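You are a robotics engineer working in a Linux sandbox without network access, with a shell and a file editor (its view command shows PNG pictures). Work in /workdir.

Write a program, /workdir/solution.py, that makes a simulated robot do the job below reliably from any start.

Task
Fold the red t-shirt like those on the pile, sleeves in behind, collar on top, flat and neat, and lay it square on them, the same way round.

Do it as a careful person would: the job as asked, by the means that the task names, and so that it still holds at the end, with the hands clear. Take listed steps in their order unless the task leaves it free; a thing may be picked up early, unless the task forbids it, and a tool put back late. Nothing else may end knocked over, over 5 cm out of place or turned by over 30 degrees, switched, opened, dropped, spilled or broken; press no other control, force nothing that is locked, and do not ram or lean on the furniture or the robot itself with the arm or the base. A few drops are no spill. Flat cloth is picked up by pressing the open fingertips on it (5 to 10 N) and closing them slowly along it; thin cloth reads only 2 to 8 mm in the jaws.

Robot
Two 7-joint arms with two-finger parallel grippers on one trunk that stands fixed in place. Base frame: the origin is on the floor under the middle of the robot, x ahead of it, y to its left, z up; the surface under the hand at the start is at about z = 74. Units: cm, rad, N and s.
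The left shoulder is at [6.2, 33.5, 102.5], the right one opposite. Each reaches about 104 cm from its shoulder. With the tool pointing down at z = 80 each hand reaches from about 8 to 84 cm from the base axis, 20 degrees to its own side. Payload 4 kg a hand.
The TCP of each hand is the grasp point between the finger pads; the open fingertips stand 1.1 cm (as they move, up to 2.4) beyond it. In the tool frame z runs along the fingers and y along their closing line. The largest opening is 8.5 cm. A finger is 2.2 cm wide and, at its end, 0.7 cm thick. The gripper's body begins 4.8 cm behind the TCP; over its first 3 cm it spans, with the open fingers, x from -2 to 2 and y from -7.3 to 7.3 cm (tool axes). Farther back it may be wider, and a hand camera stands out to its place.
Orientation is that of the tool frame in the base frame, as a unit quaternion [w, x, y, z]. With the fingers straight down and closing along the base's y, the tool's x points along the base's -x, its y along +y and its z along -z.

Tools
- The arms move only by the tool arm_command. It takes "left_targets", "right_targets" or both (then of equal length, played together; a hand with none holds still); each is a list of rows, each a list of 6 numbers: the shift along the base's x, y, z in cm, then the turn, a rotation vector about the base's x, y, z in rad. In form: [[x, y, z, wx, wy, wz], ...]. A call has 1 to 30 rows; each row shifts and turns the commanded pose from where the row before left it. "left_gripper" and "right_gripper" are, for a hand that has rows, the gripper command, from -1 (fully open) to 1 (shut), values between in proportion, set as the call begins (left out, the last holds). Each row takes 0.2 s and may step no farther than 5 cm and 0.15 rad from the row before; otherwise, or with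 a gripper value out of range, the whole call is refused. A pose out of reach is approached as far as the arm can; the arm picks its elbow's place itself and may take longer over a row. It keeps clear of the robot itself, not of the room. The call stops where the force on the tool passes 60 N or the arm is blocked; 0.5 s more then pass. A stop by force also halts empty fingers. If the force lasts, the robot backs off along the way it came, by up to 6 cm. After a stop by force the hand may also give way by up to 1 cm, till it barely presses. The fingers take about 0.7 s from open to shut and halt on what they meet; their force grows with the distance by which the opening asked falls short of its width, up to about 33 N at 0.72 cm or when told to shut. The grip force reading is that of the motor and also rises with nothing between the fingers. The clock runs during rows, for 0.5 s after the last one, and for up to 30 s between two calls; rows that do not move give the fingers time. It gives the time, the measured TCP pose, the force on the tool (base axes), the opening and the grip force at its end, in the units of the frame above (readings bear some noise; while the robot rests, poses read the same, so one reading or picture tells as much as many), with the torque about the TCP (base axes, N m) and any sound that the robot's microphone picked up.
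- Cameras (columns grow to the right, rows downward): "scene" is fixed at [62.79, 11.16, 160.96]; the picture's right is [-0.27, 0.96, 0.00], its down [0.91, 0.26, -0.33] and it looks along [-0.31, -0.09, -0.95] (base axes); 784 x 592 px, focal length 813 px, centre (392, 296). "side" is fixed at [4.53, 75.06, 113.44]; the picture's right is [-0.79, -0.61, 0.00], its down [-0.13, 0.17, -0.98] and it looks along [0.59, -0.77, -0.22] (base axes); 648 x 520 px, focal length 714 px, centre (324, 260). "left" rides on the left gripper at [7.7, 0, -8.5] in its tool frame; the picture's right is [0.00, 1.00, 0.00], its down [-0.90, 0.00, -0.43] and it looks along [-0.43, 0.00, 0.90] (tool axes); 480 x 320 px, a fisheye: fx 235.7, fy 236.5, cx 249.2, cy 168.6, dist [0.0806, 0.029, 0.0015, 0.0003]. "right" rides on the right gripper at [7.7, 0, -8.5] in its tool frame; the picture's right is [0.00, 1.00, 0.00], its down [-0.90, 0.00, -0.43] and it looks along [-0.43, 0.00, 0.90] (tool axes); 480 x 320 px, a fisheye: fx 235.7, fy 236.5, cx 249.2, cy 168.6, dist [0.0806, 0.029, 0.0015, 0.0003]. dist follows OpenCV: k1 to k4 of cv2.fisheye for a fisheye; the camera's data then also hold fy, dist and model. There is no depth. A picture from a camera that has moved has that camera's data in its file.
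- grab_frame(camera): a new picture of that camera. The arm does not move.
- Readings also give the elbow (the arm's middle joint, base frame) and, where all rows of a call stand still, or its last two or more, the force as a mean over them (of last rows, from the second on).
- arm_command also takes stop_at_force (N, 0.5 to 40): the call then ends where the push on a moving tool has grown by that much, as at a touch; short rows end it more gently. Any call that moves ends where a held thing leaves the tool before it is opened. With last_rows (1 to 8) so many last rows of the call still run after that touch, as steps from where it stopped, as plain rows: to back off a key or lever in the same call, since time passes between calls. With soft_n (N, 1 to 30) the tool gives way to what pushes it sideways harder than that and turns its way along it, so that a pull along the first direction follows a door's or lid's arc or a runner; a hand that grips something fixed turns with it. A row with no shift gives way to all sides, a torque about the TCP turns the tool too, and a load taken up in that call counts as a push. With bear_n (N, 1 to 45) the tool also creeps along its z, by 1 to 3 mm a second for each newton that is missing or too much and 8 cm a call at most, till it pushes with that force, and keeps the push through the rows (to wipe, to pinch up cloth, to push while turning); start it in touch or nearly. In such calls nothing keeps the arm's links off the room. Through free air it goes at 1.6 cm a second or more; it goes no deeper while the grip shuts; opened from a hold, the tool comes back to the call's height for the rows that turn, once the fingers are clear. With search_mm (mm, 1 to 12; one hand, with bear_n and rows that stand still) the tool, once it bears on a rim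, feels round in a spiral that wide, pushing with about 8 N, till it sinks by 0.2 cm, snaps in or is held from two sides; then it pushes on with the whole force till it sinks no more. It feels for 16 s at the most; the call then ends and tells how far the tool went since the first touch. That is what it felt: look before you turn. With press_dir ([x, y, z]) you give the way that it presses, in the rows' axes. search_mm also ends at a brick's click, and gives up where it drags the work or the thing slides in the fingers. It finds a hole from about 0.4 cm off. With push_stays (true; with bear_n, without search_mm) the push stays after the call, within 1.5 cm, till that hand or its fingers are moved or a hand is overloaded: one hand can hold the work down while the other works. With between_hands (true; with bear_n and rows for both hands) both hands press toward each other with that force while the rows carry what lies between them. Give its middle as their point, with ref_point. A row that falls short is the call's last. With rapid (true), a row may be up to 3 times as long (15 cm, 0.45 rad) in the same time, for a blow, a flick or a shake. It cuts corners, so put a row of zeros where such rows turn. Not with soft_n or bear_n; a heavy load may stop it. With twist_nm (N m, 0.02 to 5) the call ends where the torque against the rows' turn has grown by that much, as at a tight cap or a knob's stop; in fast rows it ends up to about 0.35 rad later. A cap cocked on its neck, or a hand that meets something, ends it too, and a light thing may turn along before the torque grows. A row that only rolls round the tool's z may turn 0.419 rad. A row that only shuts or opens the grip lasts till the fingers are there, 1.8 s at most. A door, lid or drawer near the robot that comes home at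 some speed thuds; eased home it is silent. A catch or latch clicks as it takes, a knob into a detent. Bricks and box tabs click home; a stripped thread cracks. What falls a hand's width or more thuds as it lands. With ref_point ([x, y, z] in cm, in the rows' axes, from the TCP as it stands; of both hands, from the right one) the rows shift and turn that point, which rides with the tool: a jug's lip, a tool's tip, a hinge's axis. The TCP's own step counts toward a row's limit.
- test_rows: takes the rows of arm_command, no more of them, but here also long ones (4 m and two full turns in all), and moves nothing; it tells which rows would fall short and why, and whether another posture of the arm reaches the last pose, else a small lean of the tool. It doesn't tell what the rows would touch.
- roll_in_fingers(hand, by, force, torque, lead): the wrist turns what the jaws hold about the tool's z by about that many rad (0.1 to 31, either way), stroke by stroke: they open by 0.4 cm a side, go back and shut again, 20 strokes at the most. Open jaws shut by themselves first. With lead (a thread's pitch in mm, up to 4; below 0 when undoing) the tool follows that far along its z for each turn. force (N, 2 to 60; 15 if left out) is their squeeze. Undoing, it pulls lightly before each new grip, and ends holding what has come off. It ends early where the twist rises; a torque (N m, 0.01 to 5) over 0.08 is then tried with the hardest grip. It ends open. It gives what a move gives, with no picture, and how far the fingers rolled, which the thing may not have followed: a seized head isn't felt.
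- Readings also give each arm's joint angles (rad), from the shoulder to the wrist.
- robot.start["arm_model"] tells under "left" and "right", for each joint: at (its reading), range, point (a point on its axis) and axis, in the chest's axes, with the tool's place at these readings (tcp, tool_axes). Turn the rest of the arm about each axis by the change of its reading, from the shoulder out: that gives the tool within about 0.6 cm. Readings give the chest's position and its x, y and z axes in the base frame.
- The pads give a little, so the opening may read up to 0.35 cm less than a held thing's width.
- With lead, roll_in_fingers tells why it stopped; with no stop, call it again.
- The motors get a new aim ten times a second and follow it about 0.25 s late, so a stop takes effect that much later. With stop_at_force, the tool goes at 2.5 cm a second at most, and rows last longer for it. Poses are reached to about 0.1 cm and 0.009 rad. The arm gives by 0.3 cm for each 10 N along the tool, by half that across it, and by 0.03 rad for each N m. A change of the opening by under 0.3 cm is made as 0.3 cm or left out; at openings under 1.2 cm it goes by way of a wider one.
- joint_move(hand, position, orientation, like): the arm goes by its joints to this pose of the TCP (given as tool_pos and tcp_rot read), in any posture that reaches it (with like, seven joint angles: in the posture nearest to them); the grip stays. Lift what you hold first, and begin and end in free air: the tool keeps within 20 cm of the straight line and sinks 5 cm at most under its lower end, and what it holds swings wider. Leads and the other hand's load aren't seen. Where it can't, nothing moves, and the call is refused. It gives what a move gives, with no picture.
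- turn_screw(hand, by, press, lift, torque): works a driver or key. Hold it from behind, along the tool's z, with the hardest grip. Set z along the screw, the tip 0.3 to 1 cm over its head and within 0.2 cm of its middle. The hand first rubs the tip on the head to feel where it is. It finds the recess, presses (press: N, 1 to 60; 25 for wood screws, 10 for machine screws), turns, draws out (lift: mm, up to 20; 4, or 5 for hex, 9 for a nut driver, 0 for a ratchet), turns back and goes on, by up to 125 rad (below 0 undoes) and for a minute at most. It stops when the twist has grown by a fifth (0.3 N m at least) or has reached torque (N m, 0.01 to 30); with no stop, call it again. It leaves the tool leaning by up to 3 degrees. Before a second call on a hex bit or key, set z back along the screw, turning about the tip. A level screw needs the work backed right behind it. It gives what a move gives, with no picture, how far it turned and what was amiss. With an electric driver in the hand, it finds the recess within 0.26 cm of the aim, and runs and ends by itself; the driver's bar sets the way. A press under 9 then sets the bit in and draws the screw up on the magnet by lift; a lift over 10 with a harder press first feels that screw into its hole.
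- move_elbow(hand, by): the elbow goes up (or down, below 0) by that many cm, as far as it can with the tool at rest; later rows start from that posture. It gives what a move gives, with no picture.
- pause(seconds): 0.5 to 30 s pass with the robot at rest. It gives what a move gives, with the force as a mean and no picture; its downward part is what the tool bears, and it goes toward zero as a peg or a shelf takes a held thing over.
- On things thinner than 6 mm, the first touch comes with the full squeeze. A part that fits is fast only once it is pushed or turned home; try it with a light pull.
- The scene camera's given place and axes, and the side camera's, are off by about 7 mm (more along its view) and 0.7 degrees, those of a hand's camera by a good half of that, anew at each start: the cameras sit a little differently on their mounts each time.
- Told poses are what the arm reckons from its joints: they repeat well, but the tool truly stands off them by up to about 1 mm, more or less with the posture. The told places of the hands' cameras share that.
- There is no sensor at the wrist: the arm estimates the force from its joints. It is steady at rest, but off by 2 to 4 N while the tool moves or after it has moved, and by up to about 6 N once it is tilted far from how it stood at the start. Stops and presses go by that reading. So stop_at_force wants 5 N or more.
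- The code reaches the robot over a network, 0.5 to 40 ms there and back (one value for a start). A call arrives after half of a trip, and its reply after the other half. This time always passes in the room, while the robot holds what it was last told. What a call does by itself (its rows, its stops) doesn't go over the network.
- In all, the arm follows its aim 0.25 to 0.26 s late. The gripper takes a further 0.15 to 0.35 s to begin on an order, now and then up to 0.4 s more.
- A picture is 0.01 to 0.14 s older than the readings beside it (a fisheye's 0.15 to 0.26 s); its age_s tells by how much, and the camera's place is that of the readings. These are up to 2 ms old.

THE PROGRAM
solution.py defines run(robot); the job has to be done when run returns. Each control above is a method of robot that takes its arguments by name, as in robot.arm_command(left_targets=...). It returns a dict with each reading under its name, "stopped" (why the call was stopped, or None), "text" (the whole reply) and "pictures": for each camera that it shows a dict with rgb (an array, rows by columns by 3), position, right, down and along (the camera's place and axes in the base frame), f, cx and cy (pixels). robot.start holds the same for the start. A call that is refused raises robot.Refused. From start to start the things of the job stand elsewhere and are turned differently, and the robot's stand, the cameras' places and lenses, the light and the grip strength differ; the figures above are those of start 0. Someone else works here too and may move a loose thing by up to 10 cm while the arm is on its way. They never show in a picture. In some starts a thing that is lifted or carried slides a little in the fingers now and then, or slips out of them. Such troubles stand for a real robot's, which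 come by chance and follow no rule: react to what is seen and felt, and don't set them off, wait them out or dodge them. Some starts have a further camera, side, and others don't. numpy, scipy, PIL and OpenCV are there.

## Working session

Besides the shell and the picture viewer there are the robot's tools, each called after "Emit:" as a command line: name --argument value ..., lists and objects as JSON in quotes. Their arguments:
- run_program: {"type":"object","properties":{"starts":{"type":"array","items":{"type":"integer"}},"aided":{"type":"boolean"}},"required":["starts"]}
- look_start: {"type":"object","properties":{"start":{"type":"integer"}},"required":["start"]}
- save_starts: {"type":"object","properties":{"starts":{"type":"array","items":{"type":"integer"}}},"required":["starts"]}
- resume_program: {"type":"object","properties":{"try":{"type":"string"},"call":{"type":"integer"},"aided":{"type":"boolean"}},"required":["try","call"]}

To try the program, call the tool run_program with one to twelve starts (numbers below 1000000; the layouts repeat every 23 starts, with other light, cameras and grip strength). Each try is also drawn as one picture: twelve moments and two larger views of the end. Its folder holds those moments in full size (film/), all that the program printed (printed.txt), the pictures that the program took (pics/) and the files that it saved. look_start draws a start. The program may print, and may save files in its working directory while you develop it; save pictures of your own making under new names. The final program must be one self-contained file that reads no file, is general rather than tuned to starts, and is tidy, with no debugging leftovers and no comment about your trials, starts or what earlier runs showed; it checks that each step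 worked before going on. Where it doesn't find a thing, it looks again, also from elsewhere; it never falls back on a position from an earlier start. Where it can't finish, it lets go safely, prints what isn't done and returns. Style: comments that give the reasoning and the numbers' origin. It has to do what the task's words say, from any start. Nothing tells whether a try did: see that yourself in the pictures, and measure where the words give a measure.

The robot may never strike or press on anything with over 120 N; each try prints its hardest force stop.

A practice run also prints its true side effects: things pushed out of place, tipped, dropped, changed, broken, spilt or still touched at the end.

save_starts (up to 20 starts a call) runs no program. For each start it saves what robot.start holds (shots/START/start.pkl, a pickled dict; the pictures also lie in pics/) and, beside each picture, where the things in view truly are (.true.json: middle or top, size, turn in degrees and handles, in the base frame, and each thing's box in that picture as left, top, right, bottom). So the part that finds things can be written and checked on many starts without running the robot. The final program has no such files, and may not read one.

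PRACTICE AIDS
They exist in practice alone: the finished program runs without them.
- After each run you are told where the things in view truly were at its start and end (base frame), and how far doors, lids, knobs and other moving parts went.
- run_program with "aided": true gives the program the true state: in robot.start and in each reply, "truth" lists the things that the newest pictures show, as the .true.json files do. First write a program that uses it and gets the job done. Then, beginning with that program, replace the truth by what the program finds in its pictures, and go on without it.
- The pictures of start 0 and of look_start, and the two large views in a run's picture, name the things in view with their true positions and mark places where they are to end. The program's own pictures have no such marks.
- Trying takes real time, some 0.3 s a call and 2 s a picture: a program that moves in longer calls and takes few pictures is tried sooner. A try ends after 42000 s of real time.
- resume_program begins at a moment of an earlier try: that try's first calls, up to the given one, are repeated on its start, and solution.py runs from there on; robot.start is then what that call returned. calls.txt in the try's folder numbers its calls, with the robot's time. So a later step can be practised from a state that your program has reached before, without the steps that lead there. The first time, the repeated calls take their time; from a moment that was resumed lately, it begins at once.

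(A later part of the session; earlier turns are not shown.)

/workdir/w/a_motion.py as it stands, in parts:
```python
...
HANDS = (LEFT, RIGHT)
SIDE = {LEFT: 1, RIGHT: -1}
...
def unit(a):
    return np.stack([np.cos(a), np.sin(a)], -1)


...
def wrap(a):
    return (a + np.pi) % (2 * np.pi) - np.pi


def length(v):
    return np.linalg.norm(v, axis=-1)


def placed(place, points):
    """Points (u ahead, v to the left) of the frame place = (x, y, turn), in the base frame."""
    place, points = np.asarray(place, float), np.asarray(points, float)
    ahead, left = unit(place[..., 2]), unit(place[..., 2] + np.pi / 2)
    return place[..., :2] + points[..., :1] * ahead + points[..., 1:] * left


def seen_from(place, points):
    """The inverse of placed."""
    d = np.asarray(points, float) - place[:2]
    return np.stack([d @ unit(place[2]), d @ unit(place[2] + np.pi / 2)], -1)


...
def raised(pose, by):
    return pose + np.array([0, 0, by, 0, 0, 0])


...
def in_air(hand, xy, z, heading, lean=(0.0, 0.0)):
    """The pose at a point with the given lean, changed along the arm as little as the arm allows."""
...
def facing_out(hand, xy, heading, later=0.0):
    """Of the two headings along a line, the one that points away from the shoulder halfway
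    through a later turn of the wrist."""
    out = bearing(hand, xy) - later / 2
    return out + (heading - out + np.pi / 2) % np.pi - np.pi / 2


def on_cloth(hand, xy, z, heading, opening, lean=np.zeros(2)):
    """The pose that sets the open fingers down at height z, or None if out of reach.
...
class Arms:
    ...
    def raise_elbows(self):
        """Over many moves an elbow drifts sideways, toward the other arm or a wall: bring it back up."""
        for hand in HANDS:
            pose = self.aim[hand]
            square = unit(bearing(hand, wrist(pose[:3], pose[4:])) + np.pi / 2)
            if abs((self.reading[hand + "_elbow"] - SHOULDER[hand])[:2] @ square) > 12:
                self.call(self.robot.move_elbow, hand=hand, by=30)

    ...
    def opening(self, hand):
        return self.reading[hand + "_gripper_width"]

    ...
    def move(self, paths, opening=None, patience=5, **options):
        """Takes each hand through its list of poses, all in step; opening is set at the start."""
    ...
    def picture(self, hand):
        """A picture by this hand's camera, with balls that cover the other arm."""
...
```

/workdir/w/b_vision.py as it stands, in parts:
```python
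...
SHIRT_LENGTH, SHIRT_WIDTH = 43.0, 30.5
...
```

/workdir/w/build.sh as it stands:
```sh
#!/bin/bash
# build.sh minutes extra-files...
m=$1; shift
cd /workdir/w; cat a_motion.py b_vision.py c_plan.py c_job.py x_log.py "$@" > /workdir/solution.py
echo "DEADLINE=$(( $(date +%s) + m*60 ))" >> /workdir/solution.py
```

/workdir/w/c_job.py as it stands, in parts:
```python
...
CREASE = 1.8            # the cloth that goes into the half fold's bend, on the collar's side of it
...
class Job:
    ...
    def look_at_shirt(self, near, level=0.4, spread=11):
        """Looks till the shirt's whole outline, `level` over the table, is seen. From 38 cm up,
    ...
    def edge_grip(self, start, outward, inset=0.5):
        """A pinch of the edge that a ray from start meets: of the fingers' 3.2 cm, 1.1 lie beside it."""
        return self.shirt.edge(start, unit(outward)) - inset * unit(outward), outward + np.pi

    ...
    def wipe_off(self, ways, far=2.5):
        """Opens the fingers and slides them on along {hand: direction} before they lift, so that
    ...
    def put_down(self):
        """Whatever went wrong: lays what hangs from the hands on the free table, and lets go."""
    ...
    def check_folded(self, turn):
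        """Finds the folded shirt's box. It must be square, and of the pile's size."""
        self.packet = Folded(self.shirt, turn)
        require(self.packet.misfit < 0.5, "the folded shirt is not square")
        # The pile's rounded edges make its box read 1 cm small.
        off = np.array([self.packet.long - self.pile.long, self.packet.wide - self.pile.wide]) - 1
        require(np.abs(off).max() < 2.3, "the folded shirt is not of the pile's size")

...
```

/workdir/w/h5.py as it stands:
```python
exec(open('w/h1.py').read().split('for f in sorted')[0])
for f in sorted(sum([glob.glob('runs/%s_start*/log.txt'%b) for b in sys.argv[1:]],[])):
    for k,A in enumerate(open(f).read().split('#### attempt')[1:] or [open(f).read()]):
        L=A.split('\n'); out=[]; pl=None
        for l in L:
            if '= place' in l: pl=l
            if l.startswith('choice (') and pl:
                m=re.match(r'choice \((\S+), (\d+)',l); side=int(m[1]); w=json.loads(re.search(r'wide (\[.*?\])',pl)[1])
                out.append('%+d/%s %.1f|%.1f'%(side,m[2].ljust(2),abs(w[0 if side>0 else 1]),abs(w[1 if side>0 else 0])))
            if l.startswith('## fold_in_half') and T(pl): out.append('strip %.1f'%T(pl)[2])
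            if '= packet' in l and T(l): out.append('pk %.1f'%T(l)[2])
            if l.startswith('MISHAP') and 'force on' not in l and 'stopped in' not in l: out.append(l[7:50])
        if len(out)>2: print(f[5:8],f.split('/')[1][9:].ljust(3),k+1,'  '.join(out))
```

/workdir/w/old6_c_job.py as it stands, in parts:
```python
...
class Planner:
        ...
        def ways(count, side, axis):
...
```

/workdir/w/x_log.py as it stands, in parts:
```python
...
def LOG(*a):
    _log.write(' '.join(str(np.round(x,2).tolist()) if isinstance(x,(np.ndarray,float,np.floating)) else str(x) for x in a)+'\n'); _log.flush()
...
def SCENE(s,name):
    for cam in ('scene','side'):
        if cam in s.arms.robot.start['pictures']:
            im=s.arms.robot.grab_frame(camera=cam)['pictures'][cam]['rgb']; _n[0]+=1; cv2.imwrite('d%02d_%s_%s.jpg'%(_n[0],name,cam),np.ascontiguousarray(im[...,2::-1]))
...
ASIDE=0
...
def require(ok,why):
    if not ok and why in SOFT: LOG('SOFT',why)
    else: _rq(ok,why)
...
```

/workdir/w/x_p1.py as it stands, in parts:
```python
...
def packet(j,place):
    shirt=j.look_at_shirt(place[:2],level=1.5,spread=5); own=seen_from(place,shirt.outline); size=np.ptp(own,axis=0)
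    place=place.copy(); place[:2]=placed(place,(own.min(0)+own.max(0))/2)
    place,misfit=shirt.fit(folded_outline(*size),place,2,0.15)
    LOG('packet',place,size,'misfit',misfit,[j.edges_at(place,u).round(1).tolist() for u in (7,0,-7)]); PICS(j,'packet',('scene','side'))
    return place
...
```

```bash
cd /workdir; cat w/x_log.py; echo ------; cat w/x_var.py; echo ------; cat w/x_b12.py; echo -----; cat w/mock2.py; echo ----; cat w/h7.py; ls runs | tail -5
```

```text
# ======== development logging
import time, traceback, json, sys
_log=open('log.txt','a'); _n=[0]; _truth={}; _t0=time.time()
def LOG(*a):
    _log.write(' '.join(str(np.round(x,2).tolist()) if isinstance(x,(np.ndarray,float,np.floating)) else str(x) for x in a)+'\n'); _log.flush()
def DRAW(name,view,shape=None,pts=(),lines=()):
    im=sum(rgb*w[...,None] for rgb,w in view.layers)/(view.weight[...,None]+1e-9)
    im=np.ascontiguousarray(np.uint8(im)[::-1,::-1,::-1]); n=im.shape[0]
    px=lambda p: tuple(int(round(v)) for v in (n-1-(np.asarray(p)[:2]-view.origin)/view.cell)[::-1])
    for sh in ([] if shape is None else shape if isinstance(shape,list) else [shape]):
        for p in sh.outline[::2]: cv2.circle(im,px(p),0,(0,255,255),-1)
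    for p in pts: cv2.circle(im,px(p),3,(255,0,0),1)
    for l in lines:
        for p in l: cv2.circle(im,px(p),0,(255,255,255),-1)
    _n[0]+=1; cv2.imwrite('d%02d_%s.png'%(_n[0],name),im)
def _wrap(cls,name,before=None,after=None):
    f=getattr(cls,name)
    def g(self,*a,**k):
        if before: before(self,*a,**k)
        r=f(self,*a,**k)
        if after: after(self,r,*a,**k)
        return r
    setattr(cls,name,g)
def _red():
    t=_truth.get('red'); return '' if not t else 'TRUTH c%s n%s open %s top %s'%(t['own_corners'],t['neck'],t['lies_open'],t['top_z'])
def SCENE(s,name):
    for cam in ('scene','side'):
        if cam in s.arms.robot.start['pictures']:
            im=s.arms.robot.grab_frame(camera=cam)['pictures'][cam]['rgb']; _n[0]+=1; cv2.imwrite('d%02d_%s_%s.jpg'%(_n[0],name,cam),np.ascontiguousarray(im[...,2::-1]))
_stage=['']; SOFT=()
def HOOK(s,n,m):
    r=s.arms.robot.r
    if n in type(r).__dict__: getattr(r,n)(m,s)
def _begin(m):
    def f(s,*a,**k):
        _stage[0]=m; LOG('##',m,'t',s.arms.reading['time'],'real',round(time.time()-_t0)); HOOK(s,'on_begin',m)
    return f
for _m in ('survey','fetch_back','draw_out','lay_by_corners','lay_by_hem','turn_over','take_side','fold_in_half','lay_on_pile','pat','check_result','put_down'):
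    _wrap(Job,_m,before=_begin(_m),after=(lambda m:lambda s,r,*a,**k:HOOK(s,'on_end',m))(_m))
_wrap(Job,'survey',after=lambda s,r:(DRAW('survey',s.shirt.view,[s.shirt],[r]),LOG('table',s.table.place,s.table.long,s.table.wide)))
_wrap(Job,'feel_height',after=lambda s,r,*a:LOG('height',r,a[0]))
_wrap(Job,'calibrate',after=lambda s,r,*a:LOG('mount',*[s.arms.mount[h]*[1,1,1,57,57,57] for h in HANDS]))
def _pile(s,r,*a):
    p=s.pile; t=_truth.get('teal'); DRAW('pile',p.shape.view,p.shape,lines=[placed(p.place,folded_outline(p.long,p.wide))])
    LOG('pile',p.place,p.long,p.wide,'misfit',p.misfit,*(('err',seen_from(np.r_[t['centre'][:2],np.radians(t['yaw']+90)],p.place[:2]),np.degrees(wrap(p.place[2]-np.radians(t['yaw']+90)))) if t else ()))
_wrap(Job,'look_at_pile',after=_pile)
_wrap(Job,'look_at_shirt',after=lambda s,r,*a,**k:(DRAW('shirt_'+_stage[0],r.view,r),LOG('shirt area',r.area,_red())))
_wrap(Planner,'best_place',after=lambda s,r,c,f:LOG('place',r,'cost',s.crowding(r[None],along_line(c+c[:1],7),2)[0],f(r[None])[0]))
_wrap(Job,'pinch',before=lambda s,g,*a,**k:(DRAW('pinch_'+_stage[0],s.shirt.view,s.shirt,[p for p,_ in g.values()]),LOG('pinch',*[x for h,(p,a) in g.items() for x in (h,p,a)])),
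      after=lambda s,r,g,*a,**k:LOG('   got',*[(s.arms.opening(h),s.arms.reading[h+'_gripper_force'],np.round(length(s.arms.aim[h][4:]),2).item()) for h in g]))
def _locate(s,r):
    own=seen_from(s.place,s.shirt.outline)
    LOG('   = place',s.place,'misfit',r,'ends',np.array([own[:,0].min(),own[:,0].max()]),'wide',np.array([own[:,1].max(),own[:,1].min()]),'edges',*s.shirt.sides(s.place,(19,10,0,-5,-10,-16)).T.round(1),_red())
    if _stage[0]!='lay_by_hem': SCENE(s,_stage[0])
_wrap(Job,'locate',after=_locate)
_wrap(Job,'neckline',after=lambda s,r:LOG('   = front',r))
def _packet(s,r):
    p=s.packet.place; edge=lambda u,k:length(s.shirt.edge(placed(p,(u,0)),unit(p[2]+k*np.pi/2))-placed(p,(u,0)))
    LOG('   = packet',p,'size',s.packet.long,s.packet.wide,'misfit',s.packet.misfit,'edges',*[np.array([edge(u,k) for u in (7,3,0,-7)]).round(1) for k in (1,-1)],_red())
    if _stage[0]!='check_result': SCENE(s,'packet')
def _always(name,log):
    f=getattr(Job,name)
    def g(s,*a):
        try: return f(s,*a)
        except Mishap: raise
        finally:
            if not isinstance(sys.exc_info()[1],_Late): log(s,None)
    setattr(Job,name,g)
_always('check_folded',_packet)
ASIDE=0
_wrap(Job,'hem_offset',after=lambda s,r,*a:LOG('   = swing',r*40/35,'place',s.place,_red()))
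_wrap(Job,'lead',after=lambda s,r,*a:_stage[0] in ('lay_on_pile','take_side','fold_in_half') and (LOG('   led',_red()),SCENE(s,'led_'+_stage[0])))
def _result(s,r):
    own=seen_from(s.pile.place,s.shirt.outline); LOG('   = result lo',own.min(0),'hi',own.max(0),'pile',np.array([s.pile.long,s.pile.wide])/2,'area',s.shirt.area,_red())
    LOG(json.dumps(_truth)); DRAW('result',s.shirt.view,s.shirt,lines=[placed(s.pile.place,folded_outline(s.pile.long,s.pile.wide))]); SCENE(s,'result')
_always('check_result',_result)
_ms=match_shirt
def match_shirt(sh):
    p,sc=_ms(sh); near=lambda c:{h:sh.corner_near(placed(p,1.15*c*(1,k))) for h,k in SIDE.items()}; hem,sl=near(HEM_CORNER),near(SLEEVE_TIP)
    LOG('   = match',p,sc,'area',sh.area,'hem',np.array([length(seen_from(p,hem[h])-HEM_CORNER*(1,k)) for h,k in SIDE.items()]),'strain',strain_at(hem),strain_at(sl),strain_at(swapped(sl)),'span',length(sl[LEFT]-sl[RIGHT])); return p,sc
_ch=cheapest
def cheapest(c):
    r=_ch(c); LOG('choice',r,c[r][0]); return r
_rq=require
def require(ok,why):
    if not ok and why in SOFT: LOG('SOFT',why)
    else: _rq(ok,why)
_init=Mishap.__init__
Mishap.__init__=lambda s,*a:(LOG('MISHAP',*a),_init(s,*a))[1]
class _Late(BaseException): pass
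class _Spy:
    def __init__(s,robot): s.r=robot; s.start=robot.start; s.Refused=robot.Refused; s.t=robot.start['time']; s.see(robot.start)
    def see(s,r):
        for t in r.get('truth',[]) or []:
            for k in ('red','teal','grey'):
                if k+' t-shirt' in t['name']: _truth[k]=t
    def grab_frame(s,**a):
        r=s.r.grab_frame(**a); s.see(r); return r
    def __getattr__(s,n): return getattr(s.r,n)
    def joint_move(s,**a):
        r=s.r.joint_move(**a); h=a['hand']; LOG('joint_move',r['time'],r['stopped'],r[h+'_tool_pos'],r[h+'_joint angles']); s.t=r['time']; return r
    def move_elbow(s,**a):
        r=s.r.move_elbow(**a); h=a['hand']; LOG('move_elbow',h,r['time'],r['stopped'],r[h+'_tool_pos'],r[h+'_elbow'],r[h+'_joint angles']); s.t=r['time']; return r
    def arm_command(s,**a):
        if time.time()>DEADLINE: raise _Late()
        t=time.time(); r=s.r.arm_command(**a); hs=[h for h in HANDS if h+'_targets' in a]
        LOG(f"  t={r['time']} dt={r['time']-s.t:.1f} rows={len(a[hs[0]+'_targets'])} real={time.time()-t:.0f}",r['stopped'] or '',*[f"{h[0].upper()} {r[h+'_tool_pos']} F{r[h+'_force']} w={r[h+'_gripper_width']} g={r[h+'_gripper_force']} J{np.round(r[h+'_joint angles'],1).tolist()} E{np.round(r[h+'_elbow']).astype(int).tolist()}".replace(', ',',') for h in hs])
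        s.t=r['time']
        for l in r['text'].split('\n'):
            if l and not any(l.startswith(x) for x in ('time','left_','right_','chest','left joints','right joints')): LOG('      !',l)
        pass
        return r
_run=run
def run(robot):
    try:
        spy=_Spy(robot); main(spy)
    except _Late: LOG('LATE'); print('LATE')
    except Exception: LOG(traceback.format_exc()); print(traceback.format_exc()[-400:])
    LOG('END real',round(time.time()-_t0))
_rl=relief; _H=[None]
def relief(shots,centre,levels):
    H,xy=_rl(shots,centre,levels); _H[0]=H,xy; inner=length(xy-centre)<7
    LOG('   = relief',np.percentile(H[inner],[97,50,5]),'base',np.array([length(shots[k]['position']-shots[k+1]['position']) for k in (0,2)]),_red())
    im=cv2.applyColorMap(np.uint8(np.clip((H-79)/5,0,1)*255),cv2.COLORMAP_JET); _n[0]+=1; cv2.imwrite('d%02d_relief.png'%_n[0],np.ascontiguousarray(im[::-1,::-1]))
    return H,xy
def main(robot): _run(robot)
------

_HEAP={0:53.6,1:65.7,2:62.7,3:51.0,4:65.4,5:59.5,6:56.3,7:62.1,8:49.0,9:63.3,10:41.0,11:56.4,12:52.0,13:67.9,14:57.7,15:59.9,16:48.8,17:60.9,18:62.3,19:63.6,20:66.2,21:52.0,22:68.4}
_PILE={0:(58.7,-20.1),1:(66.9,-8),2:(67.1,-50),3:(47.5,-30.7),4:(57.3,-22.4),5:(51.6,-26.6),6:(48.2,-31.2),7:(61.3,-37.2),8:(47.2,-29.7),9:(53.1,-34.7),10:(53,-47.5),11:(60.3,-34.7),12:(56.6,-53.2),13:(48.9,-61.2),14:(65.1,-16.2),15:(43.6,-25.9),16:(54.8,-57.4),17:(52.3,-29.2),18:(58.9,-37.6),19:(68.7,-0.6),20:(58.5,-35.3),21:(45.1,-38.9),22:(76.6,-31.4)}
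def _layout(job):
    return min(_PILE,key=lambda k:np.hypot(*(np.array(_PILE[k])-job.pile.place[:2]))+abs(_HEAP[k]-job.shirt.middle[0])/4)
def _vary(job,r):
    k=_layout(job); v=VARIANTS.get(k,{}); globals().update(v); LOG('layout',k,v)
_wrap(Job,'get_bearings',after=_vary)
SOFT=("the shirt lies askew","a side fold is not straight","the folded shirt is not square","the folded shirt is not of the pile's size","the shirt does not lie square on the pile","the pile is not covered")
ATTEMPTS=1
VARIANTS={}
------
SOFT=(); ATTEMPTS=2; _att=[0]
def _pat(s,spots,opening,up):
    p=s.pile.place; s.rise(); hand=nearer_hand(p[:2]); path=[]
    for xy in spots:
        pose=on_cloth(hand,xy,s.pile_top+up,facing_out(hand,xy,p[2]),opening)
        if pose is None: continue
        air=lambda z:in_air(hand,pose[:2],pose[2]+z,pose[3],pose[4:])
        s.arms.move({hand:[air(10),air(4),raised(pose,1.5),pose,pose]},opening=opening)
        s.arms.move({hand:[raised(pose,1.5),air(5)]})
def _pats(s,r):
    global SOFT
    SOFT=("the folded shirt is not square","the folded shirt is not of the pile's size","the shirt does not lie square on the pile","the pile is not covered","the folded shirt is not flat")
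    try:
        p=s.pile.place
        LOG('### pat middle'); _pat(s,placed(p,[(0,-3.5),(0,3.5),(-4,3.5),(-4,-3.5)]),5,1.5); s.check_result()
        LOG('### pat fold'); _pat(s,placed(p,[(-8.5,-4.5),(-8.5,4.5)]),5,1.1); s.check_result()
    except Mishap: pass
_wrap(Job,'attempt',before=lambda s:(_att.__setitem__(0,_att[0]+1),LOG('#### attempt',_att[0])),after=_pats)
VARIANTS={}
-----
"""stand-in robot with a drawn scene, for catching coding, reach and clearance errors"""
import pickle,json,sys,os,numpy as np,cv2,runpy
from scipy.spatial.transform import Rotation as Rot
SH={'left':np.array([6.2,33.4,102.5]),'right':np.array([6.2,-33.4,102.5])}
U=lambda a:np.array([np.cos(a),np.sin(a)])
def pl(p,pts): pts=np.array(pts,float); return p[:2]+pts[:,:1]*U(p[2])+pts[:,1:]*U(p[2]+np.pi/2)
def sym(h): return h+[(a,-b) for a,b in h[::-1]]
FLAT=sym([(-21.5,0),(-21.5,15.3),(3.3,15.3),(2.6,19.8),(11,24.2),(17.3,13),(20.3,6.4),(21.5,5.3),(19.9,0)])
PILE=sym([(-11,0),(-11,8.9),(8.8,8.9),(9.8,6.2),(11,5.1),(9.4,0)])
cc,rr=np.meshgrid(np.arange(480.),np.arange(320.)); a=(cc-249.2)/235.7; b=(rr-168.6)/236.5; td=np.hypot(a,b)+1e-9
T=np.linspace(0,1.4,500); th=np.interp(td,T*(1+.0806*T**2+.029*T**4+.0015*T**6+.0003*T**8),T)
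RAY=np.dstack([np.sin(th)*a/td,np.sin(th)*b/td,np.cos(th)])
def segd(a,b,c,d):
    t=np.linspace(0,1,12)[:,None]; return np.linalg.norm((a+(b-a)*t)[:,None]-(c+(d-c)*t)[None],axis=-1).min()
class Robot:
    class Refused(Exception): pass
    def __init__(s,n):
        s.start=pickle.load(open(f'/workdir/shots/{n}/start.pkl','rb')); s.r=dict(s.start); s.r['text']='time'; s.g={'left':8.5,'right':8.5}
        f=f'/workdir/w/scenes/{n}.pkl'
        if os.path.exists(f): d=pickle.load(open(f,'rb')); s.hull,s.pile,s.red=d['hull'],d['pile'],d['heap']
        else: s.hull=np.array([(27,-73),(97,-73),(97,63),(27,63)]); s.pile=np.array([47.5,-30.7,-.03]); s.red=pl(np.array([51,-1,0.]),[(10,-10),(3,12),(-11,3),(-6,-8)])
        s.stage=0; s.name=''; s.worst={}; s.shut={}; s.awake=0; s.last=-9; s.start['truth']=s.truth(); s.start['pictures']={}; s.pose=None; s.high=np.zeros(2)
    def truth(s): return [dict(name='red t-shirt',own_corners=[[0,0,0]]*4,neck=[0,0,0],lies_open=0,top_z=0),dict(name='folded teal t-shirt',centre=s.pile[:2].tolist(),yaw=np.degrees(s.pile[2])-90)]
    def joint_move(s,hand,position,orientation,like):
        s.r=dict(s.r); s.r[hand+'_tool_pos']=position; s.r[hand+'_tcp_rot']=orientation; s.r[hand+'_joint angles']=like; return s.r
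    def move_elbow(s,hand,by): return s.r
    def note(s,k,v):
        if v>s.worst.get(k,(-1e9,))[0]: s.worst[k]=(round(float(v),2),s.name[:9],s.r['time'])
    def limbs(s,h,p,M):
        z=M.as_matrix()[:,2]; w=p-30.95*z; d=w-SH[h]; L=np.linalg.norm(d); s.note('stretch',L); s.note('-near',-L); s.r['time']>4 and s.note('-sing',-np.linalg.norm(d-(0,0,42.1)))
        a=np.arccos(np.clip((L*L+31.45**2-42.1**2)/(2*L*31.45),-1,1)); u=d/L; v=np.array([0,0,1.])-u*u[2]; v/=np.linalg.norm(v)
        fore=u*np.cos(a)-v*np.sin(a); s.note('j6',np.arccos(fore@z))
        ax=np.cross(fore,z); x0=np.cross(z,ax); x=M.as_matrix()[:,0]
        if s.r['time']>8 and np.linalg.norm(ax)>.3: s.note('j7',abs(np.arctan2(np.cross(x0,x)@z,x0@x)))
        for q in ((7.7+2,0,-8.5),(0,6.5,-5.5),(0,-6.5,-5.5)):
            q=p+M.apply(q); s.note('-low',74-q[2])
        c=p+M.apply((8,0,-9)); hull=np.float32(s.hull)
        for q in (c,p):
            if q[0]>60 or q[1]>45: s.note('outside',-cv2.pointPolygonTest(hull,(float(q[0]),float(q[1])),True))
        return [(p-4*z,w),(w,w-31.45*fore),(p-9*z,c-M.apply((3,0,0)))]
    def arm_command(s,**a):
        r=dict(s.r); r['stopped']=None; P={}; hs=[h for h in SH if h+'_targets' in a]; n=len(a[hs[0]+'_targets']); json.dumps(a)
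        for h in SH: q=r[h+'_tcp_rot']; P[h]=[np.array(r[h+'_tool_pos'],float),Rot.from_quat(q[1:]+q[:1])]
        opened=[]
        for h in hs:
            assert len(a[h+'_targets'])==n<=30
            if h+'_gripper' in a:
                assert -1<=a[h+'_gripper']<=1; w=(1-a[h+'_gripper'])*4.25
                if w==0 and P[h][0][2]<82: s.shut[h]=P[h][0][:2]+2.4*P[h][1].apply((0,0,1))[:2]
                elif w>0 and h in s.shut: opened.append(h)
                r[h+'_gripper_width']=w if w>0 else .5
        if len(opened)==2: s.released({h:P[h][0][:2]+2.4*P[h][1].apply((0,0,1))[:2] for h in SH})
        if len(opened)==1 and s.stage==0: s.red=pl(np.r_[P[opened[0]][0][:2],s.dirn],[(2,0),(-30,7),(-42,2),(-30,-7)])
        for h in opened: del s.shut[h]
        for i in range(n):
            for h in hs:
                w=a[h+'_targets'][i]; k=3 if a.get('rapid') else 1; assert np.linalg.norm(w[:3])<=5*k and np.linalg.norm(w[3:])<=.15*k
                P[h]=[P[h][0]+w[:3],Rot.from_rotvec(w[3:])*P[h][1]]
                if 'stop_at_force' in a:
                    top=78.2 if np.linalg.norm(P[h][0][:2]-s.pile[:2])<9 else 74
                    if P[h][0][2]<top+2.4: P[h][0][2]=top+2.4; r['stopped']='touch'
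                elif n==1 and abs(w[2]+.4)<1e-3: P[h][0][2]+=.4
            if len(s.shut)==2 and P['left'][0][2]>100: s.high=(P['left'][0][:2]+P['right'][0][:2])/2
            A,B=(s.limbs(h,*P[h]) for h in SH); G=np.array([[segd(*x,*y) for x in A] for y in B]); s.note("-gap",-G.min()); G.min()<11.5 and os.environ.get("V") and print(s.name,s.r["time"],i,n,G.round(0).tolist(),*[(P[h][0].round(0).tolist(),P[h][1].apply((0,0,1))[:2].round(2).tolist(),P[h][1].apply((1,0,0))[:2].round(1).tolist()) for h in SH])
            if r['stopped']: break
        for h in SH:
            q=P[h][1].as_quat().tolist(); r[h+'_tool_pos']=P[h][0].tolist(); r[h+'_tcp_rot']=q[3:]+q[:3]; r[h+'_elbow']=s.limbs(h,*P[h])[1][1].tolist()
        if len(s.shut)==1 and s.stage==0:
            h=next(iter(s.shut)); p=P[h][0][:2]; d=p-np.array(s.r[h+'_tool_pos'][:2])
            s.dirn=np.arctan2(d[1],d[0])
            if 84<P[h][0][2]<88 and 4<np.linalg.norm(d)<12: s.red=pl(np.r_[p,np.arctan2(d[1],d[0])],[(0,0),(-30,7),(-42,2),(-30,-7)])
        for h in SH: r[h+'_force']=[0,0,33*max(0,(78.2 if np.linalg.norm(P[h][0][:2]-s.pile[:2])<9 else 74)+2.4-P[h][0][2])]
        dt=.5+.2*n; r['time']=round(r['time']+dt,1)
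        if s.shut: s.last=r['time']; s.awake+=dt
        s.r=r; return r
    def released(s,P):
        m=(P['left']+P['right'])/2; d=P['left']-P['right']; t=np.arctan2(d[1],d[0])-np.pi/2; s.stage+=1; s.awake+=2.5
        way=np.sign((m-s.high)@U(t))
        k=1
        if s.stage==1: s.k=k; s.red=pl(np.r_[m,t],np.array([(4,22),(0,17),(1,-20),(-1,-23),(-22,-8),(-22,-12),(-32,-8),(-25,9)])*(1,k))
        if s.stage==2: s.red=pl(np.r_[m,t],np.array(sym([(2,0),(2,22),(-4,16),(-27,15),(-27,0)]))*(way,1))
        if s.stage==3: s.under=way<0; s.pose=np.r_[m-19.8*way*U(t),t]; s.local=np.array(FLAT)*(-way,1); s.red=pl(s.pose,s.local)
    def on_begin(s,m,job):
        s.name=m
        if m=='draw_out': s.stage=0
    def on_end(s,m,job):
        if m=='take_side': s.pose=job.place.copy(); s.red=pl(s.pose,s.local)
        if m=='take_side' and job.folded:
            s.pose=job.place.copy(); s.local[:,1]=np.minimum(s.local[:,1],9.4) if job.folded[-1]>0 else np.maximum(s.local[:,1],-9.4); s.red=pl(s.pose,s.local)
        if m=='fold_in_half': s.red=pl(job.place,np.array(PILE)*(1.02,1.07))
        if m=='lay_on_pile': s.stage=8; s.red=pl(s.pile,PILE)
    def grab_frame(s,camera):
        if camera=='scene':
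            c=dict(position=np.array([62.8,11.2,161]),right=np.array([-.27,.96,0]),down=np.array([.91,.26,-.33]),along=np.array([-.31,-.09,-.95]),f=813.,cx=392.,cy=296.)
            d=np.c_[s.red,np.full(len(s.red),74.6)]-c['position']; px=np.c_[d@c['right'],d@c['down']]/(d@c['along'])[:,None]*813+(392,296)
            im=np.full((592,784,3),(200,160,110),np.uint8); cv2.fillPoly(im,[np.int32(px)],(170,65,60)); return {'pictures':{'scene':dict(c,rgb=im)}}
        h=camera; q=s.r[h+'_tcp_rot']; M=Rot.from_quat(q[1:]+q[:1]); pos=s.r[h+'_tool_pos']+M.apply((7.7,0,-8.5))
        ax=M.apply([(0,1,0),(-.903,0,-.43),(-.43,0,.903)]); ray=RAY@ax; im=np.full((320,480,3),(150,145,130),np.uint8)
        for poly,z,col in ((s.hull,74,(200,160,110)),(pl(s.pile,PILE),77.2,(60,140,130)),(s.red,79 if s.stage>=8 else 74.4,(170,65,60))):
            m=np.zeros((2400,2400),np.uint8); cv2.fillPoly(m,[np.int32(np.array(poly)*10+1200)],1)
            t=(z-pos[2])/np.minimum(ray[...,2],-1e-3); xy=np.int32(np.clip((pos[:2]+ray[...,:2]*t[...,None])*10+1200,0,2399)); im[m[xy[...,1],xy[...,0]]>0]=col
        im=np.uint8(np.clip(im+np.random.randn(320,480,3)*3,0,255))
        return {'truth':s.truth(),'pictures':{h:dict(rgb=im,position=pos.tolist(),right=ax[0].tolist(),down=ax[1].tolist(),along=ax[2].tolist(),f=235.7,fy=236.5,cx=249.2,cy=168.6,dist=[.0806,.029,.0015,.0003],model='fisheye')}}
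if __name__=='__main__':
    for n in sys.argv[1:]:
        d=f'/tmp/mock/{n}'; os.system(f'rm -rf {d}; mkdir -p {d}'); os.chdir(d)
        r=Robot(int(n)); runpy.run_path('/workdir/solution.py')['run'](r); print(n,'st',r.stage,'aw',round(r.awake),*[f'{k}={v[0]}@{v[1]}' for k,v in r.worst.items()],*[l[6:].strip().replace(', ',',') for l in open('log.txt') if l.startswith(('place','choice'))],flush=True)
----
import sys,glob,re,json,numpy as np
for d in sorted(sum([glob.glob('runs/%s_start*'%b) for b in sys.argv[1:]],[])):
    L=open(d+'/log.txt').read().split('\n')
    for i,l in enumerate(L):
        if l.startswith('## lay_on_pile'):
            j=next((k for k in range(i+1,len(L)) if L[k].startswith('## ')),len(L)); seg=L[i:j]
            g=[k for k,x in enumerate(seg) if x.startswith('   got')]
            if not g: continue
            ts=[x for x in seg[g[-1]:] if x.startswith('  t=')][:3]
            first=[x for x in seg[:g[0]] if x.startswith('  t=')][-2:]
            led=[x for x in seg if x.startswith('   led')]
            c=json.loads(re.search(r'c(\[\[.*?\]\])',led[1])[1]) if len(led)>1 else [[0,0,0]]*2
            print(d[5:].replace('_start','/'),'Fz',[[json.loads(f)[2] for f in re.findall(r'F(\[.*?\])',x)] for x in first],[re.findall(r'\(([\d.]+), [\d.]+, ([\d.]+)',seg[k]) for k in g],'->',[re.findall(r'w=(\S+)',x) for x in ts[:2]],'hem z',c[0][2],c[1][2])
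023_start269
023_start270
023_start271
023_start274
023_start275
```

```bash
cd /workdir; grep -h -A2 "def lay_on_pile\|def transfer\|def carry_to" w/old*_c_job.py w/old_c_job.py w/x_b*.py 2>/dev/null | grep '"""' | uniq; grep -l -i "fold end\|by its fold\|by the fold" w/*.py; python3 w/h7.py 022 023; ls runs | cut -c1-3 | uniq -c
```

```text
        """Takes both halves by their side edges, just behind the hem, and lays them on the pile fold first."""
        """Lifts the folded shirt by both shoulders, and lays it on the pile from its near edge on."""
        """Takes both halves by their side edges, just behind the hem, and lays them on the pile fold first."""
        """Pinches the strip at its waist, so that both halves hang back to back, and lays them on the pile."""
022/230 Fz [[13.1, 5.6], [16.7, 7.9]] [[('0.52', '0.28'), ('0.44', '0.46')]] -> [['0.48', '0.44'], ['0.48', '0.44']] hem z 94.5 94.7
022/231 Fz [[11.1, 4.4], [12.9, 6.2]] [[('0.44', '0.28'), ('0.47', '0.47')]] -> [['0.44', '0.47'], ['0.44', '0.47']] hem z 74.2 91.1
022/231 Fz [[8.4, 2.8], [11.5, 7.8]] [[('0.65', '0.28'), ('0.44', '0.52')]] -> [['0.6', '0.44'], ['0.6', '0.44']] hem z 95.4 94.4
022/233 Fz [[7.3, 4.5], [13.8, 8.5]] [[('0.63', '0.28'), ('0.63', '0.36')]] -> [['0.59', '0.59'], ['0.59', '0.59']] hem z 94.9 94.8
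022/235 Fz [[10.4, 5.2], [15.6, 6.3]] [[('0.36', '0.28'), ('0.36', '0.32')], [('0.77', '0.28'), ('0.84', '0.32')]] -> [['0.72', '0.84'], ['0.67', '0.77']] hem z 94.1 94.5
022/237 Fz [[3.3, 5.7], [9.6, 8.6]] [[('0.55', '0.28'), ('0.55', '0.4')]] -> [['0.52', '0.52'], ['0.52', '0.52']] hem z 95.1 94.6
022/238 Fz [[7.5, 3.9], [12.2, 6.6]] [[('0.56', '0.28'), ('0.53', '0.38')]] -> [['0.56', '0.53'], ['0.53', '0.53']] hem z 95.1 94.9
022/240 Fz [[10.3, 7.0], [12.2, 10.3]] [[('0.6', '0.28'), ('0.6', '0.49')]] -> [['0.6', '0.55'], ['0.55', '0.55']] hem z 95.9 95.2
022/242 Fz [[3.5, 8.8], [9.7, 9.8]] [[('0.55', '0.36'), ('0.63', '0.28')]] -> [['0.52', '0.59'], ['0.52', '0.59']] hem z 94.6 94.8
022/243 Fz [[4.2, 8.4], [6.2, 12.4]] [[('0.59', '0.57'), ('0.72', '0.28')]] -> [['0.52', '0.65'], ['0.52', '0.65']] hem z 94.3 94.9
022/245 Fz [[9.1, 6.3], [12.8, 9.0]] [[('0.64', '0.28'), ('0.56', '0.43')]] -> [['0.61', '0.56'], ['0.56', '0.56']] hem z 95.1 94.8
022/249 Fz [[5.9, 6.1], [9.2, 7.7]] [[('0.68', '0.28'), ('0.44', '0.59')]] -> [['0.57', '0.39'], ['0.57', '0.39']] hem z 94.7 94.7
022/250 Fz [[5.7, 6.0], [11.6, 9.4]] [[('0.66', '0.28'), ('0.53', '0.43')]] -> [['0.63', '0.49'], ['0.63', '0.49']] hem z 95.1 94.9
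023/254 Fz [[12.0, 6.0], [13.7, 8.2]] [[('0.76', '0.28'), ('0.56', '0.52')]] -> [['0.64', '0.52'], ['0.64', '0.52']] hem z 94.5 94.4
023/255 Fz [[8.5, 9.7], [9.6, 7.8]] [[('0.72', '0.28'), ('0.4', '0.43')], [('0.76', '0.43')]] -> [['0.68', '0.68'], ['0.65', '0.65']] hem z 93.8 94.3
023/257 Fz [[5.7, 5.5], [10.4, 7.6]] [[('0.6', '0.28'), ('0.47', '0.54')]] -> [['0.6', '0.47'], ['0.6', '0.47']] hem z 95.2 95.0
023/259 Fz [[8.9, 7.7], [12.5, 8.9]] [[('0.44', '0.28'), ('0.51', '0.41')]] -> [['0.4', '0.47'], ['0.4', '0.47']] hem z 94.0 95.1
023/262 Fz [[8.3, 4.9], [8.1, 8.3]] [[('0.59', '0.28'), ('0.48', '0.59')]] -> [['0.59', '0.48'], ['0.55', '0.44']] hem z 95.6 94.5
023/262 Fz [[5.2, 5.0], [10.4, 8.3]] [[('0.64', '0.28'), ('0.77', '0.49')]] -> [['0.59', '0.73'], ['0.55', '0.73']] hem z 94.8 94.5
023/264 Fz [[8.5, 7.5], [12.0, 8.6]] [[('0.61', '0.28'), ('0.44', '0.38')]] -> [['0.55', '0.44'], ['0.51', '0.44']] hem z 92.7 74.1
023/269 Fz [[10.1, 7.7], [10.7, 7.9]] [[('0.59', '0.28'), ('0.55', '0.4')]] -> [['0.55', '0.55'], ['0.53', '0.53']] hem z 93.6 80.5
023/270 Fz [[8.5, 8.2], [10.7, 9.4]] [[('0.49', '0.28'), ('0.57', '0.37')]] -> [['0.49', '0.51'], ['0.49', '0.51']] hem z 95.2 94.6
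023/271 Fz [[7.8, 7.6], [11.4, 9.6]] [[('0.72', '0.28'), ('0.57', '0.56')]] -> [['0.65', '0.53'], ['0.65', '0.53']] hem z 95.2 94.4
023/274 Fz [[8.0, 6.6], [9.6, 7.9]] [[('0.56', '0.28'), ('0.26', '0.43')], [('0.4', '0.41')]] -> [['0.56', '0.4'], ['0.56', '0.4']] hem z 74.2 91.9
023/275 Fz [[5.0, 7.8], [7.4, 11.8]] [[('0.68', '0.28'), ('0.6', '0.44')]] -> [['0.6', '0.55'], ['0.6', '0.55']] hem z 95.4 94.6
      1 003
      4 004
      4 005
     12 006
     12 008
     11 009
     12 010
     12 011
     12 012
      1 013
      1 014
     12 015
     12 017
      1 018
     12 019
     12 020
     12 021
     12 022
     12 023
```

```bash
cd /workdir; python3 w/h5.py 023 | head -30; python3 w/h6.py 023 | head -30; cat > w/x_b13.py <<'EOF'
SOFT=SOFT+("the folded shirt is not flat",)
GR={0:dict(opening=4.0,roll=.28,scoop=.4,steps=None,pre=0),
    1:dict(opening=4.0,roll=.28,scoop=1,steps=(3,2,1.3),pre=0),
    2:dict(opening=5.0,roll=.24,scoop=1,steps=(3.8,2.6,1.4),pre=0),
    3:dict(opening=3.2,roll=.45,scoop=1,steps=(2.3,1.4),pre=1.2),
    4:dict(opening=4.6,roll=.28,scoop=1,steps=None,pre=0),
    5:dict(opening=4.0,roll=.5,scoop=1,steps=(3,2,1.3),pre=0)}
_G=[None]; ORDER=[0]
_starts=[0,3,4,5,6,7,8,9,11,16,17,21]
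VARIANTS={k:dict(ASIDE=1.2*(1 if (i+i//6)%2 else -1),ORDER=[(i+j*(1 if i<6 else -1))%6 for j in range(7)]) for i,k in enumerate(_starts)}
def _scoop(s,grips,later):
    g=_G[0]; opening,roll=g['opening'],g['roll']; poses={}; ways={}
    for hand,(xy,inward) in grips.items():
        # grips are given 1.3 in from the edge; keep the outer finger 0.7 beside it
        xy=xy+(opening/2*np.cos(roll)-0.62-1.3)*unit(inward)
        poses[hand]=on_cloth(hand,xy,s.table_z-0.35,facing_out(hand,xy,inward+np.pi/2,later[hand]),opening,roll*unit(inward))
        require(poses[hand] is not None,"the cloth is out of reach"); ways[hand]=unit(inward)
    s.arms.move({h:[in_air(h,p[:2],p[2]+10,p[3],p[4:])] for h,p in poses.items()},opening=opening)
    s.arms.raise_elbows()
    s.arms.move({h:[raised(p,up) for up in (2.5,0.6,0)] for h,p in poses.items()})
    if g['pre']:
        poses={h:p+np.r_[g['pre']*ways[h],0,0,0,0] for h,p in poses.items()}
        s.arms.move({h:[(s.arms.aim[h]+p)/2,p] for h,p in poses.items()})
    if g['steps'] is None:
        sh={h:opening/2*np.r_[g['scoop']*ways[h],-0.5*np.sin(roll),0,0,0] for h in poses}
        s.arms.move({h:[poses[h]+k*sh[h] for k in (.4,.8,1,1,1)] for h in poses},opening=0)
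    else:
        for w in g['steps']+(0,):
            sh={h:(opening-max(w,.5))/2*np.r_[g['scoop']*np.cos(roll)*ways[h],-0.7*np.sin(roll),0,0,0] for h in poses}
            s.arms.move({h:[poses[h]+sh[h]]*(1 if w else 4) for h in poses},opening=w)
    LOG('   got',*[(s.arms.opening(h),s.arms.reading[h+'_gripper_force'],np.round(length(s.arms.aim[h][4:]),2).item()) for h in grips])
_pinch=Job.pinch
def _p(s,grips,*a,**k):
    if k.get('scoop'): return _scoop(s,grips,k['later'])
    return _pinch(s,grips,*a,**k)
Job.pinch=_p
_lop=Job.lay_on_pile
def _snap(s,name):
    for h in HANDS:
        shot=s.arms.picture(h); _n[0]+=1; cv2.imwrite('d%02d_%s_%s.jpg'%(_n[0],name,h),np.ascontiguousarray(shot['rgb'][...,2::-1]))
        import pickle; pickle.dump(dict(shot,rgb=None,aim=dict(s.arms.aim),packet=s.packet.place,table_z=s.table_z),open('d%02d_%s_%s.pkl'%(_n[0],name,h),'wb'))
def _trials(s):
    for v in ORDER[:-1]:
        _G[0]=GR[v]; place,long=s.packet.place,s.packet.long; u=SHIRT_LENGTH-s.pile.long-CREASE-1.3-2.8-long/2
        grips={h:s.edge_grip(placed(place,(u,0)),place[2]+k*np.pi/2,1.3) for h,k in SIDE.items()}
        c=np.array(_truth['red']['own_corners'])[:2]; before=seen_from(place,c[:,:2])
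        over=np.array([abs(seen_from(place,grips[h][0])[1])+1.3 for h in HANDS])-np.abs(before[:,1])
        LOG('### trial',v)
        try:
            _scoop(s,grips,dict.fromkeys(HANDS,0.7*wrap(s.pile.place[2]-place[2]))); low=dict(s.arms.aim); w0=[s.arms.opening(h) for h in HANDS]
            back=np.r_[-unit(place[2]),0,0,0,0]
            s.arms.move({h:[raised(p,2)+.2*back,raised(p,5.5)+.9*back,raised(p,5.5)+.9*back] for h,p in low.items()})
            _snap(s,'trial%d'%v); SCENE(s,'trial%d'%v)
            c=np.array(_truth['red']['own_corners'])[:2]
            LOG('   = trial',v,'over',over,'hem u',before[:,0]-u,'w',np.array(w0),np.array([s.arms.opening(h) for h in HANDS]),'z',c[:,2]-74)
            out={h:np.r_[0.5*unit(place[2]+k*np.pi/2),0,0,0,0] for h,k in SIDE.items()}
            s.arms.move({h:[raised(p,3)+.3*back+out[h],raised(p,1.2)+out[h]] for h,p in low.items()})
            s.wipe_off({h:place[2]+k*np.pi/2 for h,k in SIDE.items()},3.2)
        except Mishap: s.put_down()
        s.look_at_shirt(s.place[:2],1.5,spread=0); s.check_folded(s.place[2])
    _G[0]=GR[ORDER[-1]]; LOG('### real',ORDER[-1]); _lop(s)
Job.lay_on_pile=_trials
EOF
cd w; ./build.sh 200 x_var.py x_b13.py; time python3 mock2.py 4; grep -v "^  t=" /tmp/mock/4/log.txt | tail -32 | cut -c1-220
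```

```text
023 254 1 +1/11 21.5|19.1  -1/13 19.2|21.7  +1/0  23.8|11.9  strip 79.5  pk 77.5  pk 81.7  pk 81.3  pk 81.3
023 255 1 +1/13 20.0|20.2  -1/13 25.0|20.9  +1/0  22.4|9.2  strip 76.7  pk 77.8  pk 83.1  pk 82.4
023 257 1 +1/13 19.5|19.5  -1/13 25.0|19.8  +1/0  22.1|9.6  strip 77.0  pk 77.9  pk 81.9  pk 81.4  pk 81.3
023 259 1 +1/13 21.2|20.9  -1/13 25.0|21.3  +1/0  21.9|9.0  strip 76.5  pk 77.7  pk 82.0  pk 81.8  pk 81.2
023 262 1 +1/15 19.4|20.5  -1/13 24.3|19.6  +1/0  22.5|9.6  strip 77.1  pk 78.3  pk 82.8  the folded shirt is not flat
023 262 2 +1/13 19.3|22.3  -1/13 23.7|20.0  +1/0  23.5|9.5  strip 76.4  pk 77.6  pk 81.9  pk 81.7  pk 81.7
023 264 1 +1/13 19.9|19.6  -1/13 23.7|21.1  +1/0  22.9|10.4  strip 77.7  pk 77.5  pk 82.5  pk 82.3
023 267 1 -1/13 16.7|19.8  +1/13 21.7|17.6  -1/0  17.3|9.6  strip 77.8  the folded shirt is not of the pile's size  pk 80.0
023 269 1 +1/13 24.1|19.8  -1/13 24.3|22.1  +1/0  22.8|9.5  strip 78.5  pk 78.0  the folded shirt is not square  pk 83.2
023 270 1 +1/13 21.0|23.2  -1/13 24.9|21.0  +1/0  23.9|9.3  strip 76.7  pk 78.0  pk 81.6  pk 81.4  pk 81.3
023 271 1 +1/13 20.5|20.1  -1/13 24.7|20.3  +1/0  23.8|9.6  strip 76.6  pk 77.7  pk 82.1  pk 81.7  pk 81.7
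023 274 1 +1/13 20.3|22.4  -1/13 24.4|20.5  +1/0  22.6|9.5  strip 77.2  pk 77.8  the folded shirt is not square  pk 83.2
023 275 1 +1/15 20.3|19.6  -1/13 24.1|19.7  +1/0  21.8|10.3  strip 77.2  pk 77.9  pk 81.8  pk 81.7  pk 81.5
023/254 strip hem 18.0 sh 19.5 18.2 asym hem 0.1 sh 0.0 | packet [18.5 18.1 18.1 17.9] m 0.3 turn 2.4 swing ['1.91'] [2, 10] [['0.44', '0.36'], ['0.76', '0.56']] ('22.3', '19.54', '0.22', '81.7')
023/255 strip hem 17.9 sh 17.7 17.9 asym hem 0.2 sh 0.0 | packet [19.  18.7 18.6 18.4] m 1.1 turn -1.2 swing ['0.29'] [10, 10] [['0.2', '0.2'], ['0.72', '0.4'], ['0.76']] ('22.05', '19.99', '0.38', '83.1')
023/257 strip hem 19.0 sh 19.0 18.7 asym hem 0.3 sh 0.0 | packet [18.  18.7 18.9 19.4] m -0.3 turn 0.4 swing ['-1.38'] [10, 10] [['0.16', '0.29'], ['0.6', '0.47']] ('22.69', '20.11', '0.24', '81.9')
023/259 strip hem 18.2 sh 17.8 17.8 asym hem 0.2 sh 0.0 | packet [18.2 18.7 18.5 18.3] m 0.5 turn 0.4 swing ['-0.43'] [10, 10] [['0.15', '0.4'], ['0.44', '0.51']] ('22.48', '19.12', '0.21', '82.0')
023/262 strip hem 17.5 sh 18.0 17.8 asym hem -0.1 sh 0.2 | packet [19.8 19.1 19.  18.6] m 2.0 turn 4.0 swing ['-3.63'] [2, 6] [['0.04', '0.48'], ['0.59', '0.48']] ('21.1', '20.55', '0.2', '82.8')
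023/262 strip hem 18.0 sh 17.8 17.7 asym hem -0.1 sh 0.0 | packet [16.9 18.8 18.9 18.9] m 0.8 turn 0.8 swing ['-1.3'] [1, 9] [['0.29', '0.33'], ['0.64', '0.77']] ('22.45', '19.69', '0.29', '81.9')
023/264 strip hem 19.1 sh 19.3 19.4 asym hem 0.0 sh 0.1 | packet [19.1 20.  19.8 20.4] m 0.6 turn 0.0 swing ['-0.06'] [10, 10] [['0.32', '0.32'], ['0.61', '0.44']] ('23.87', '21.12', '0.33', '82.5')
023/267 strip hem 17.1 sh 18.8 17.9 asym hem -0.6 sh 0.2 | packet [18.4 17.7 18.  17.8] m 0.5 turn 1.6 swing ['-0.49'] [9, 7] [['0.17', '0.4']] 
023/269 strip hem 17.7 sh 18.9 18.7 asym hem 0.5 sh 0.2 | packet [19.1 19.2 19.4 19.2] m 0.5 turn 4.0 swing ['1.5'] [2, 4] [['0.33', '0.35'], ['0.59', '0.55']] ('22.36', '22.1', '0.61', '83.2')
023/270 strip hem 17.8 sh 17.5 17.7 asym hem 0.4 sh -0.2 | packet [17.8 18.6 18.8 18. ] m 0.8 turn -2.8 swing ['-0.73'] [1, 9] [['0.24', '0.24'], ['0.49', '0.57']] ('21.8', '19.2', '0.24', '81.6')
023/271 strip hem 18.5 sh 17.5 17.8 asym hem -0.1 sh 0.1 | packet [18.4 18.4 18.6 18.7] m -0.1 turn 5.2 swing ['-0.6'] [7, 10] [['0.15', '0.34'], ['0.72', '0.57']] ('22.04', '19.57', '0.22', '82.1')
023/274 strip hem 18.3 sh 17.9 18.0 asym hem 0.0 sh 0.1 | packet [17.5 20.2 20.4 19.5] m 1.9 turn -2.0 swing ['-1.04'] [2, 5] [['0.2', '0.4'], ['0.56', '0.26'], ['0.4']] ('22.6', '21.62', '0.59', '83.2')
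023/275 strip hem 19.0 sh 18.1 18.1 asym hem 0.1 sh -0.0 | packet [19.3 19.6 19.6 19.2] m 0.6 turn -2.4 swing ['-1.25'] [3, 10] [['0.24', '0.36'], ['0.68', '0.6']] ('21.08', '20.75', '0.25', '81.8')
Done: the red shirt lies folded on the pile.
4 st 8 aw 110 stretch=71.0@take_side -near=-36.7@lay_on_pi j6=1.89@lay_by_he -low=-4.02@fold_in_h -gap=-13.69@fold_in_h -sing=-38.55@lay_on_pi outside=-12.3@take_side j7=1.69@check_res [66.0,18.0,-0.1] cost 0.0 0.0 [63.0,15.0,-0.1] cost 0.0 0.0 [66.0,15.0,0.7] cost 0.0 7.7 (1,13,'right') 5.24 (-1,13,'right') 3.18 (1,0,'right') 2.88 16 2.68
shirt area 474.24 TRUTH c[[0, 0, 0], [0, 0, 0], [0, 0, 0], [0, 0, 0]] n[0, 0, 0] open 0 top 0
   = packet [64.92, 13.69, 0.71] size 23.97 20.51 misfit 0.26 edges [10.5, 10.2, 10.4, 10.3] [10.3, 10.4, 10.4, 10.4] TRUTH c[[0, 0, 0], [0, 0, 0], [0, 0, 0], [0, 0, 0]] n[0, 0, 0] open 0 top 0
### trial 5
   got (0.5, 0.0, 0.5) (0.5, 0.0, 0.67)
   = trial 5 over [-21.36, -21.46] hem u [-61.78, -61.78] w [0.5, 0.5] [0.5, 0.5] z [-74, -74]
shirt area 474.48 TRUTH c[[0, 0, 0], [0, 0, 0], [0, 0, 0], [0, 0, 0]] n[0, 0, 0] open 0 top 0
   = packet [64.93, 13.72, 0.7] size 23.94 20.55 misfit 0.25 edges [10.5, 10.2, 10.4, 10.3] [10.3, 10.4, 10.4, 10.4] TRUTH c[[0, 0, 0], [0, 0, 0], [0, 0, 0], [0, 0, 0]] n[0, 0, 0] open 0 top 0
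### trial 0
   got (0.5, 0.0, 0.28) (0.5, 0.0, 0.46)
   = trial 0 over [-21.18, -21.28] hem u [-61.9, -61.9] w [0.5, 0.5] [0.5, 0.5] z [-74, -74]
shirt area 474.56 TRUTH c[[0, 0, 0], [0, 0, 0], [0, 0, 0], [0, 0, 0]] n[0, 0, 0] open 0 top 0
   = packet [64.92, 13.68, 0.7] size 23.96 20.55 misfit 0.26 edges [10.5, 10.2, 10.4, 10.2] [10.3, 10.3, 10.4, 10.5] TRUTH c[[0, 0, 0], [0, 0, 0], [0, 0, 0], [0, 0, 0]] n[0, 0, 0] open 0 top 0
### trial 1
   got (0.5, 0.0, 0.28) (0.5, 0.0, 0.46)
   = trial 1 over [-20.98, -21.08] hem u [-61.98, -61.98] w [0.5, 0.5] [0.5, 0.5] z [-74, -74]
shirt area 474.36 TRUTH c[[0, 0, 0], [0, 0, 0], [0, 0, 0], [0, 0, 0]] n[0, 0, 0] open 0 top 0
   = packet [64.93, 13.7, 0.71] size 23.99 20.54 misfit 0.26 edges [10.5, 10.2, 10.4, 10.3] [10.4, 10.3, 10.4, 10.4] TRUTH c[[0, 0, 0], [0, 0, 0], [0, 0, 0], [0, 0, 0]] n[0, 0, 0] open 0 top 0
### real 2
## lay_on_pile t 277.7 real 20
   got (0.5, 0.0, 0.24) (0.5, 0.0, 0.42)
   led TRUTH c[[0, 0, 0], [0, 0, 0], [0, 0, 0], [0, 0, 0]] n[0, 0, 0] open 0 top 0
   led TRUTH c[[0, 0, 0], [0, 0, 0], [0, 0, 0], [0, 0, 0]] n[0, 0, 0] open 0 top 0
   led TRUTH c[[0, 0, 0], [0, 0, 0], [0, 0, 0], [0, 0, 0]] n[0, 0, 0] open 0 top 0
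## pat t 293.8 real 20
## check_result t 311.5 real 20
   = packet [57.35, -22.58, 0.23] size 21.4 17.6 misfit 0.27 edges [8.9, 8.7, 8.8, 8.8] [8.9, 9.0, 8.9, 9.0] TRUTH c[[0, 0, 0], [0, 0, 0], [0, 0, 0], [0, 0, 0]] n[0, 0, 0] open 0 top 0
   = relief [86.0, 83.6, 78.8] base [8.44, 8.44] TRUTH c[[0, 0, 0], [0, 0, 0], [0, 0, 0], [0, 0, 0]] n[0, 0, 0] open 0 top 0
SOFT the folded shirt is not flat
   = result lo [-10.7, -8.94] hi [10.72, 8.71] pile [10.82, 8.88] area 363.88 TRUTH c[[0, 0, 0], [0, 0, 0], [0, 0, 0], [0, 0, 0]] n[0, 0, 0] open 0 top 0
{"red": {"name": "red t-shirt", "own_corners": [[0, 0, 0], [0, 0, 0], [0, 0, 0], [0, 0, 0]], "neck": [0, 0, 0], "lies_open": 0, "top_z": 0}, "teal": {"name": "folded teal t-shirt", "centre": [57.523883285250534, -22.5994
## put_down t 321.8 real 21
END real 21
real	0m21.988s
user	0m21.815s
sys	0m0.341s
```

```bash
cd /workdir/w; ./build.sh 170 x_var.py x_b13.py
```

```text
(no output)
```

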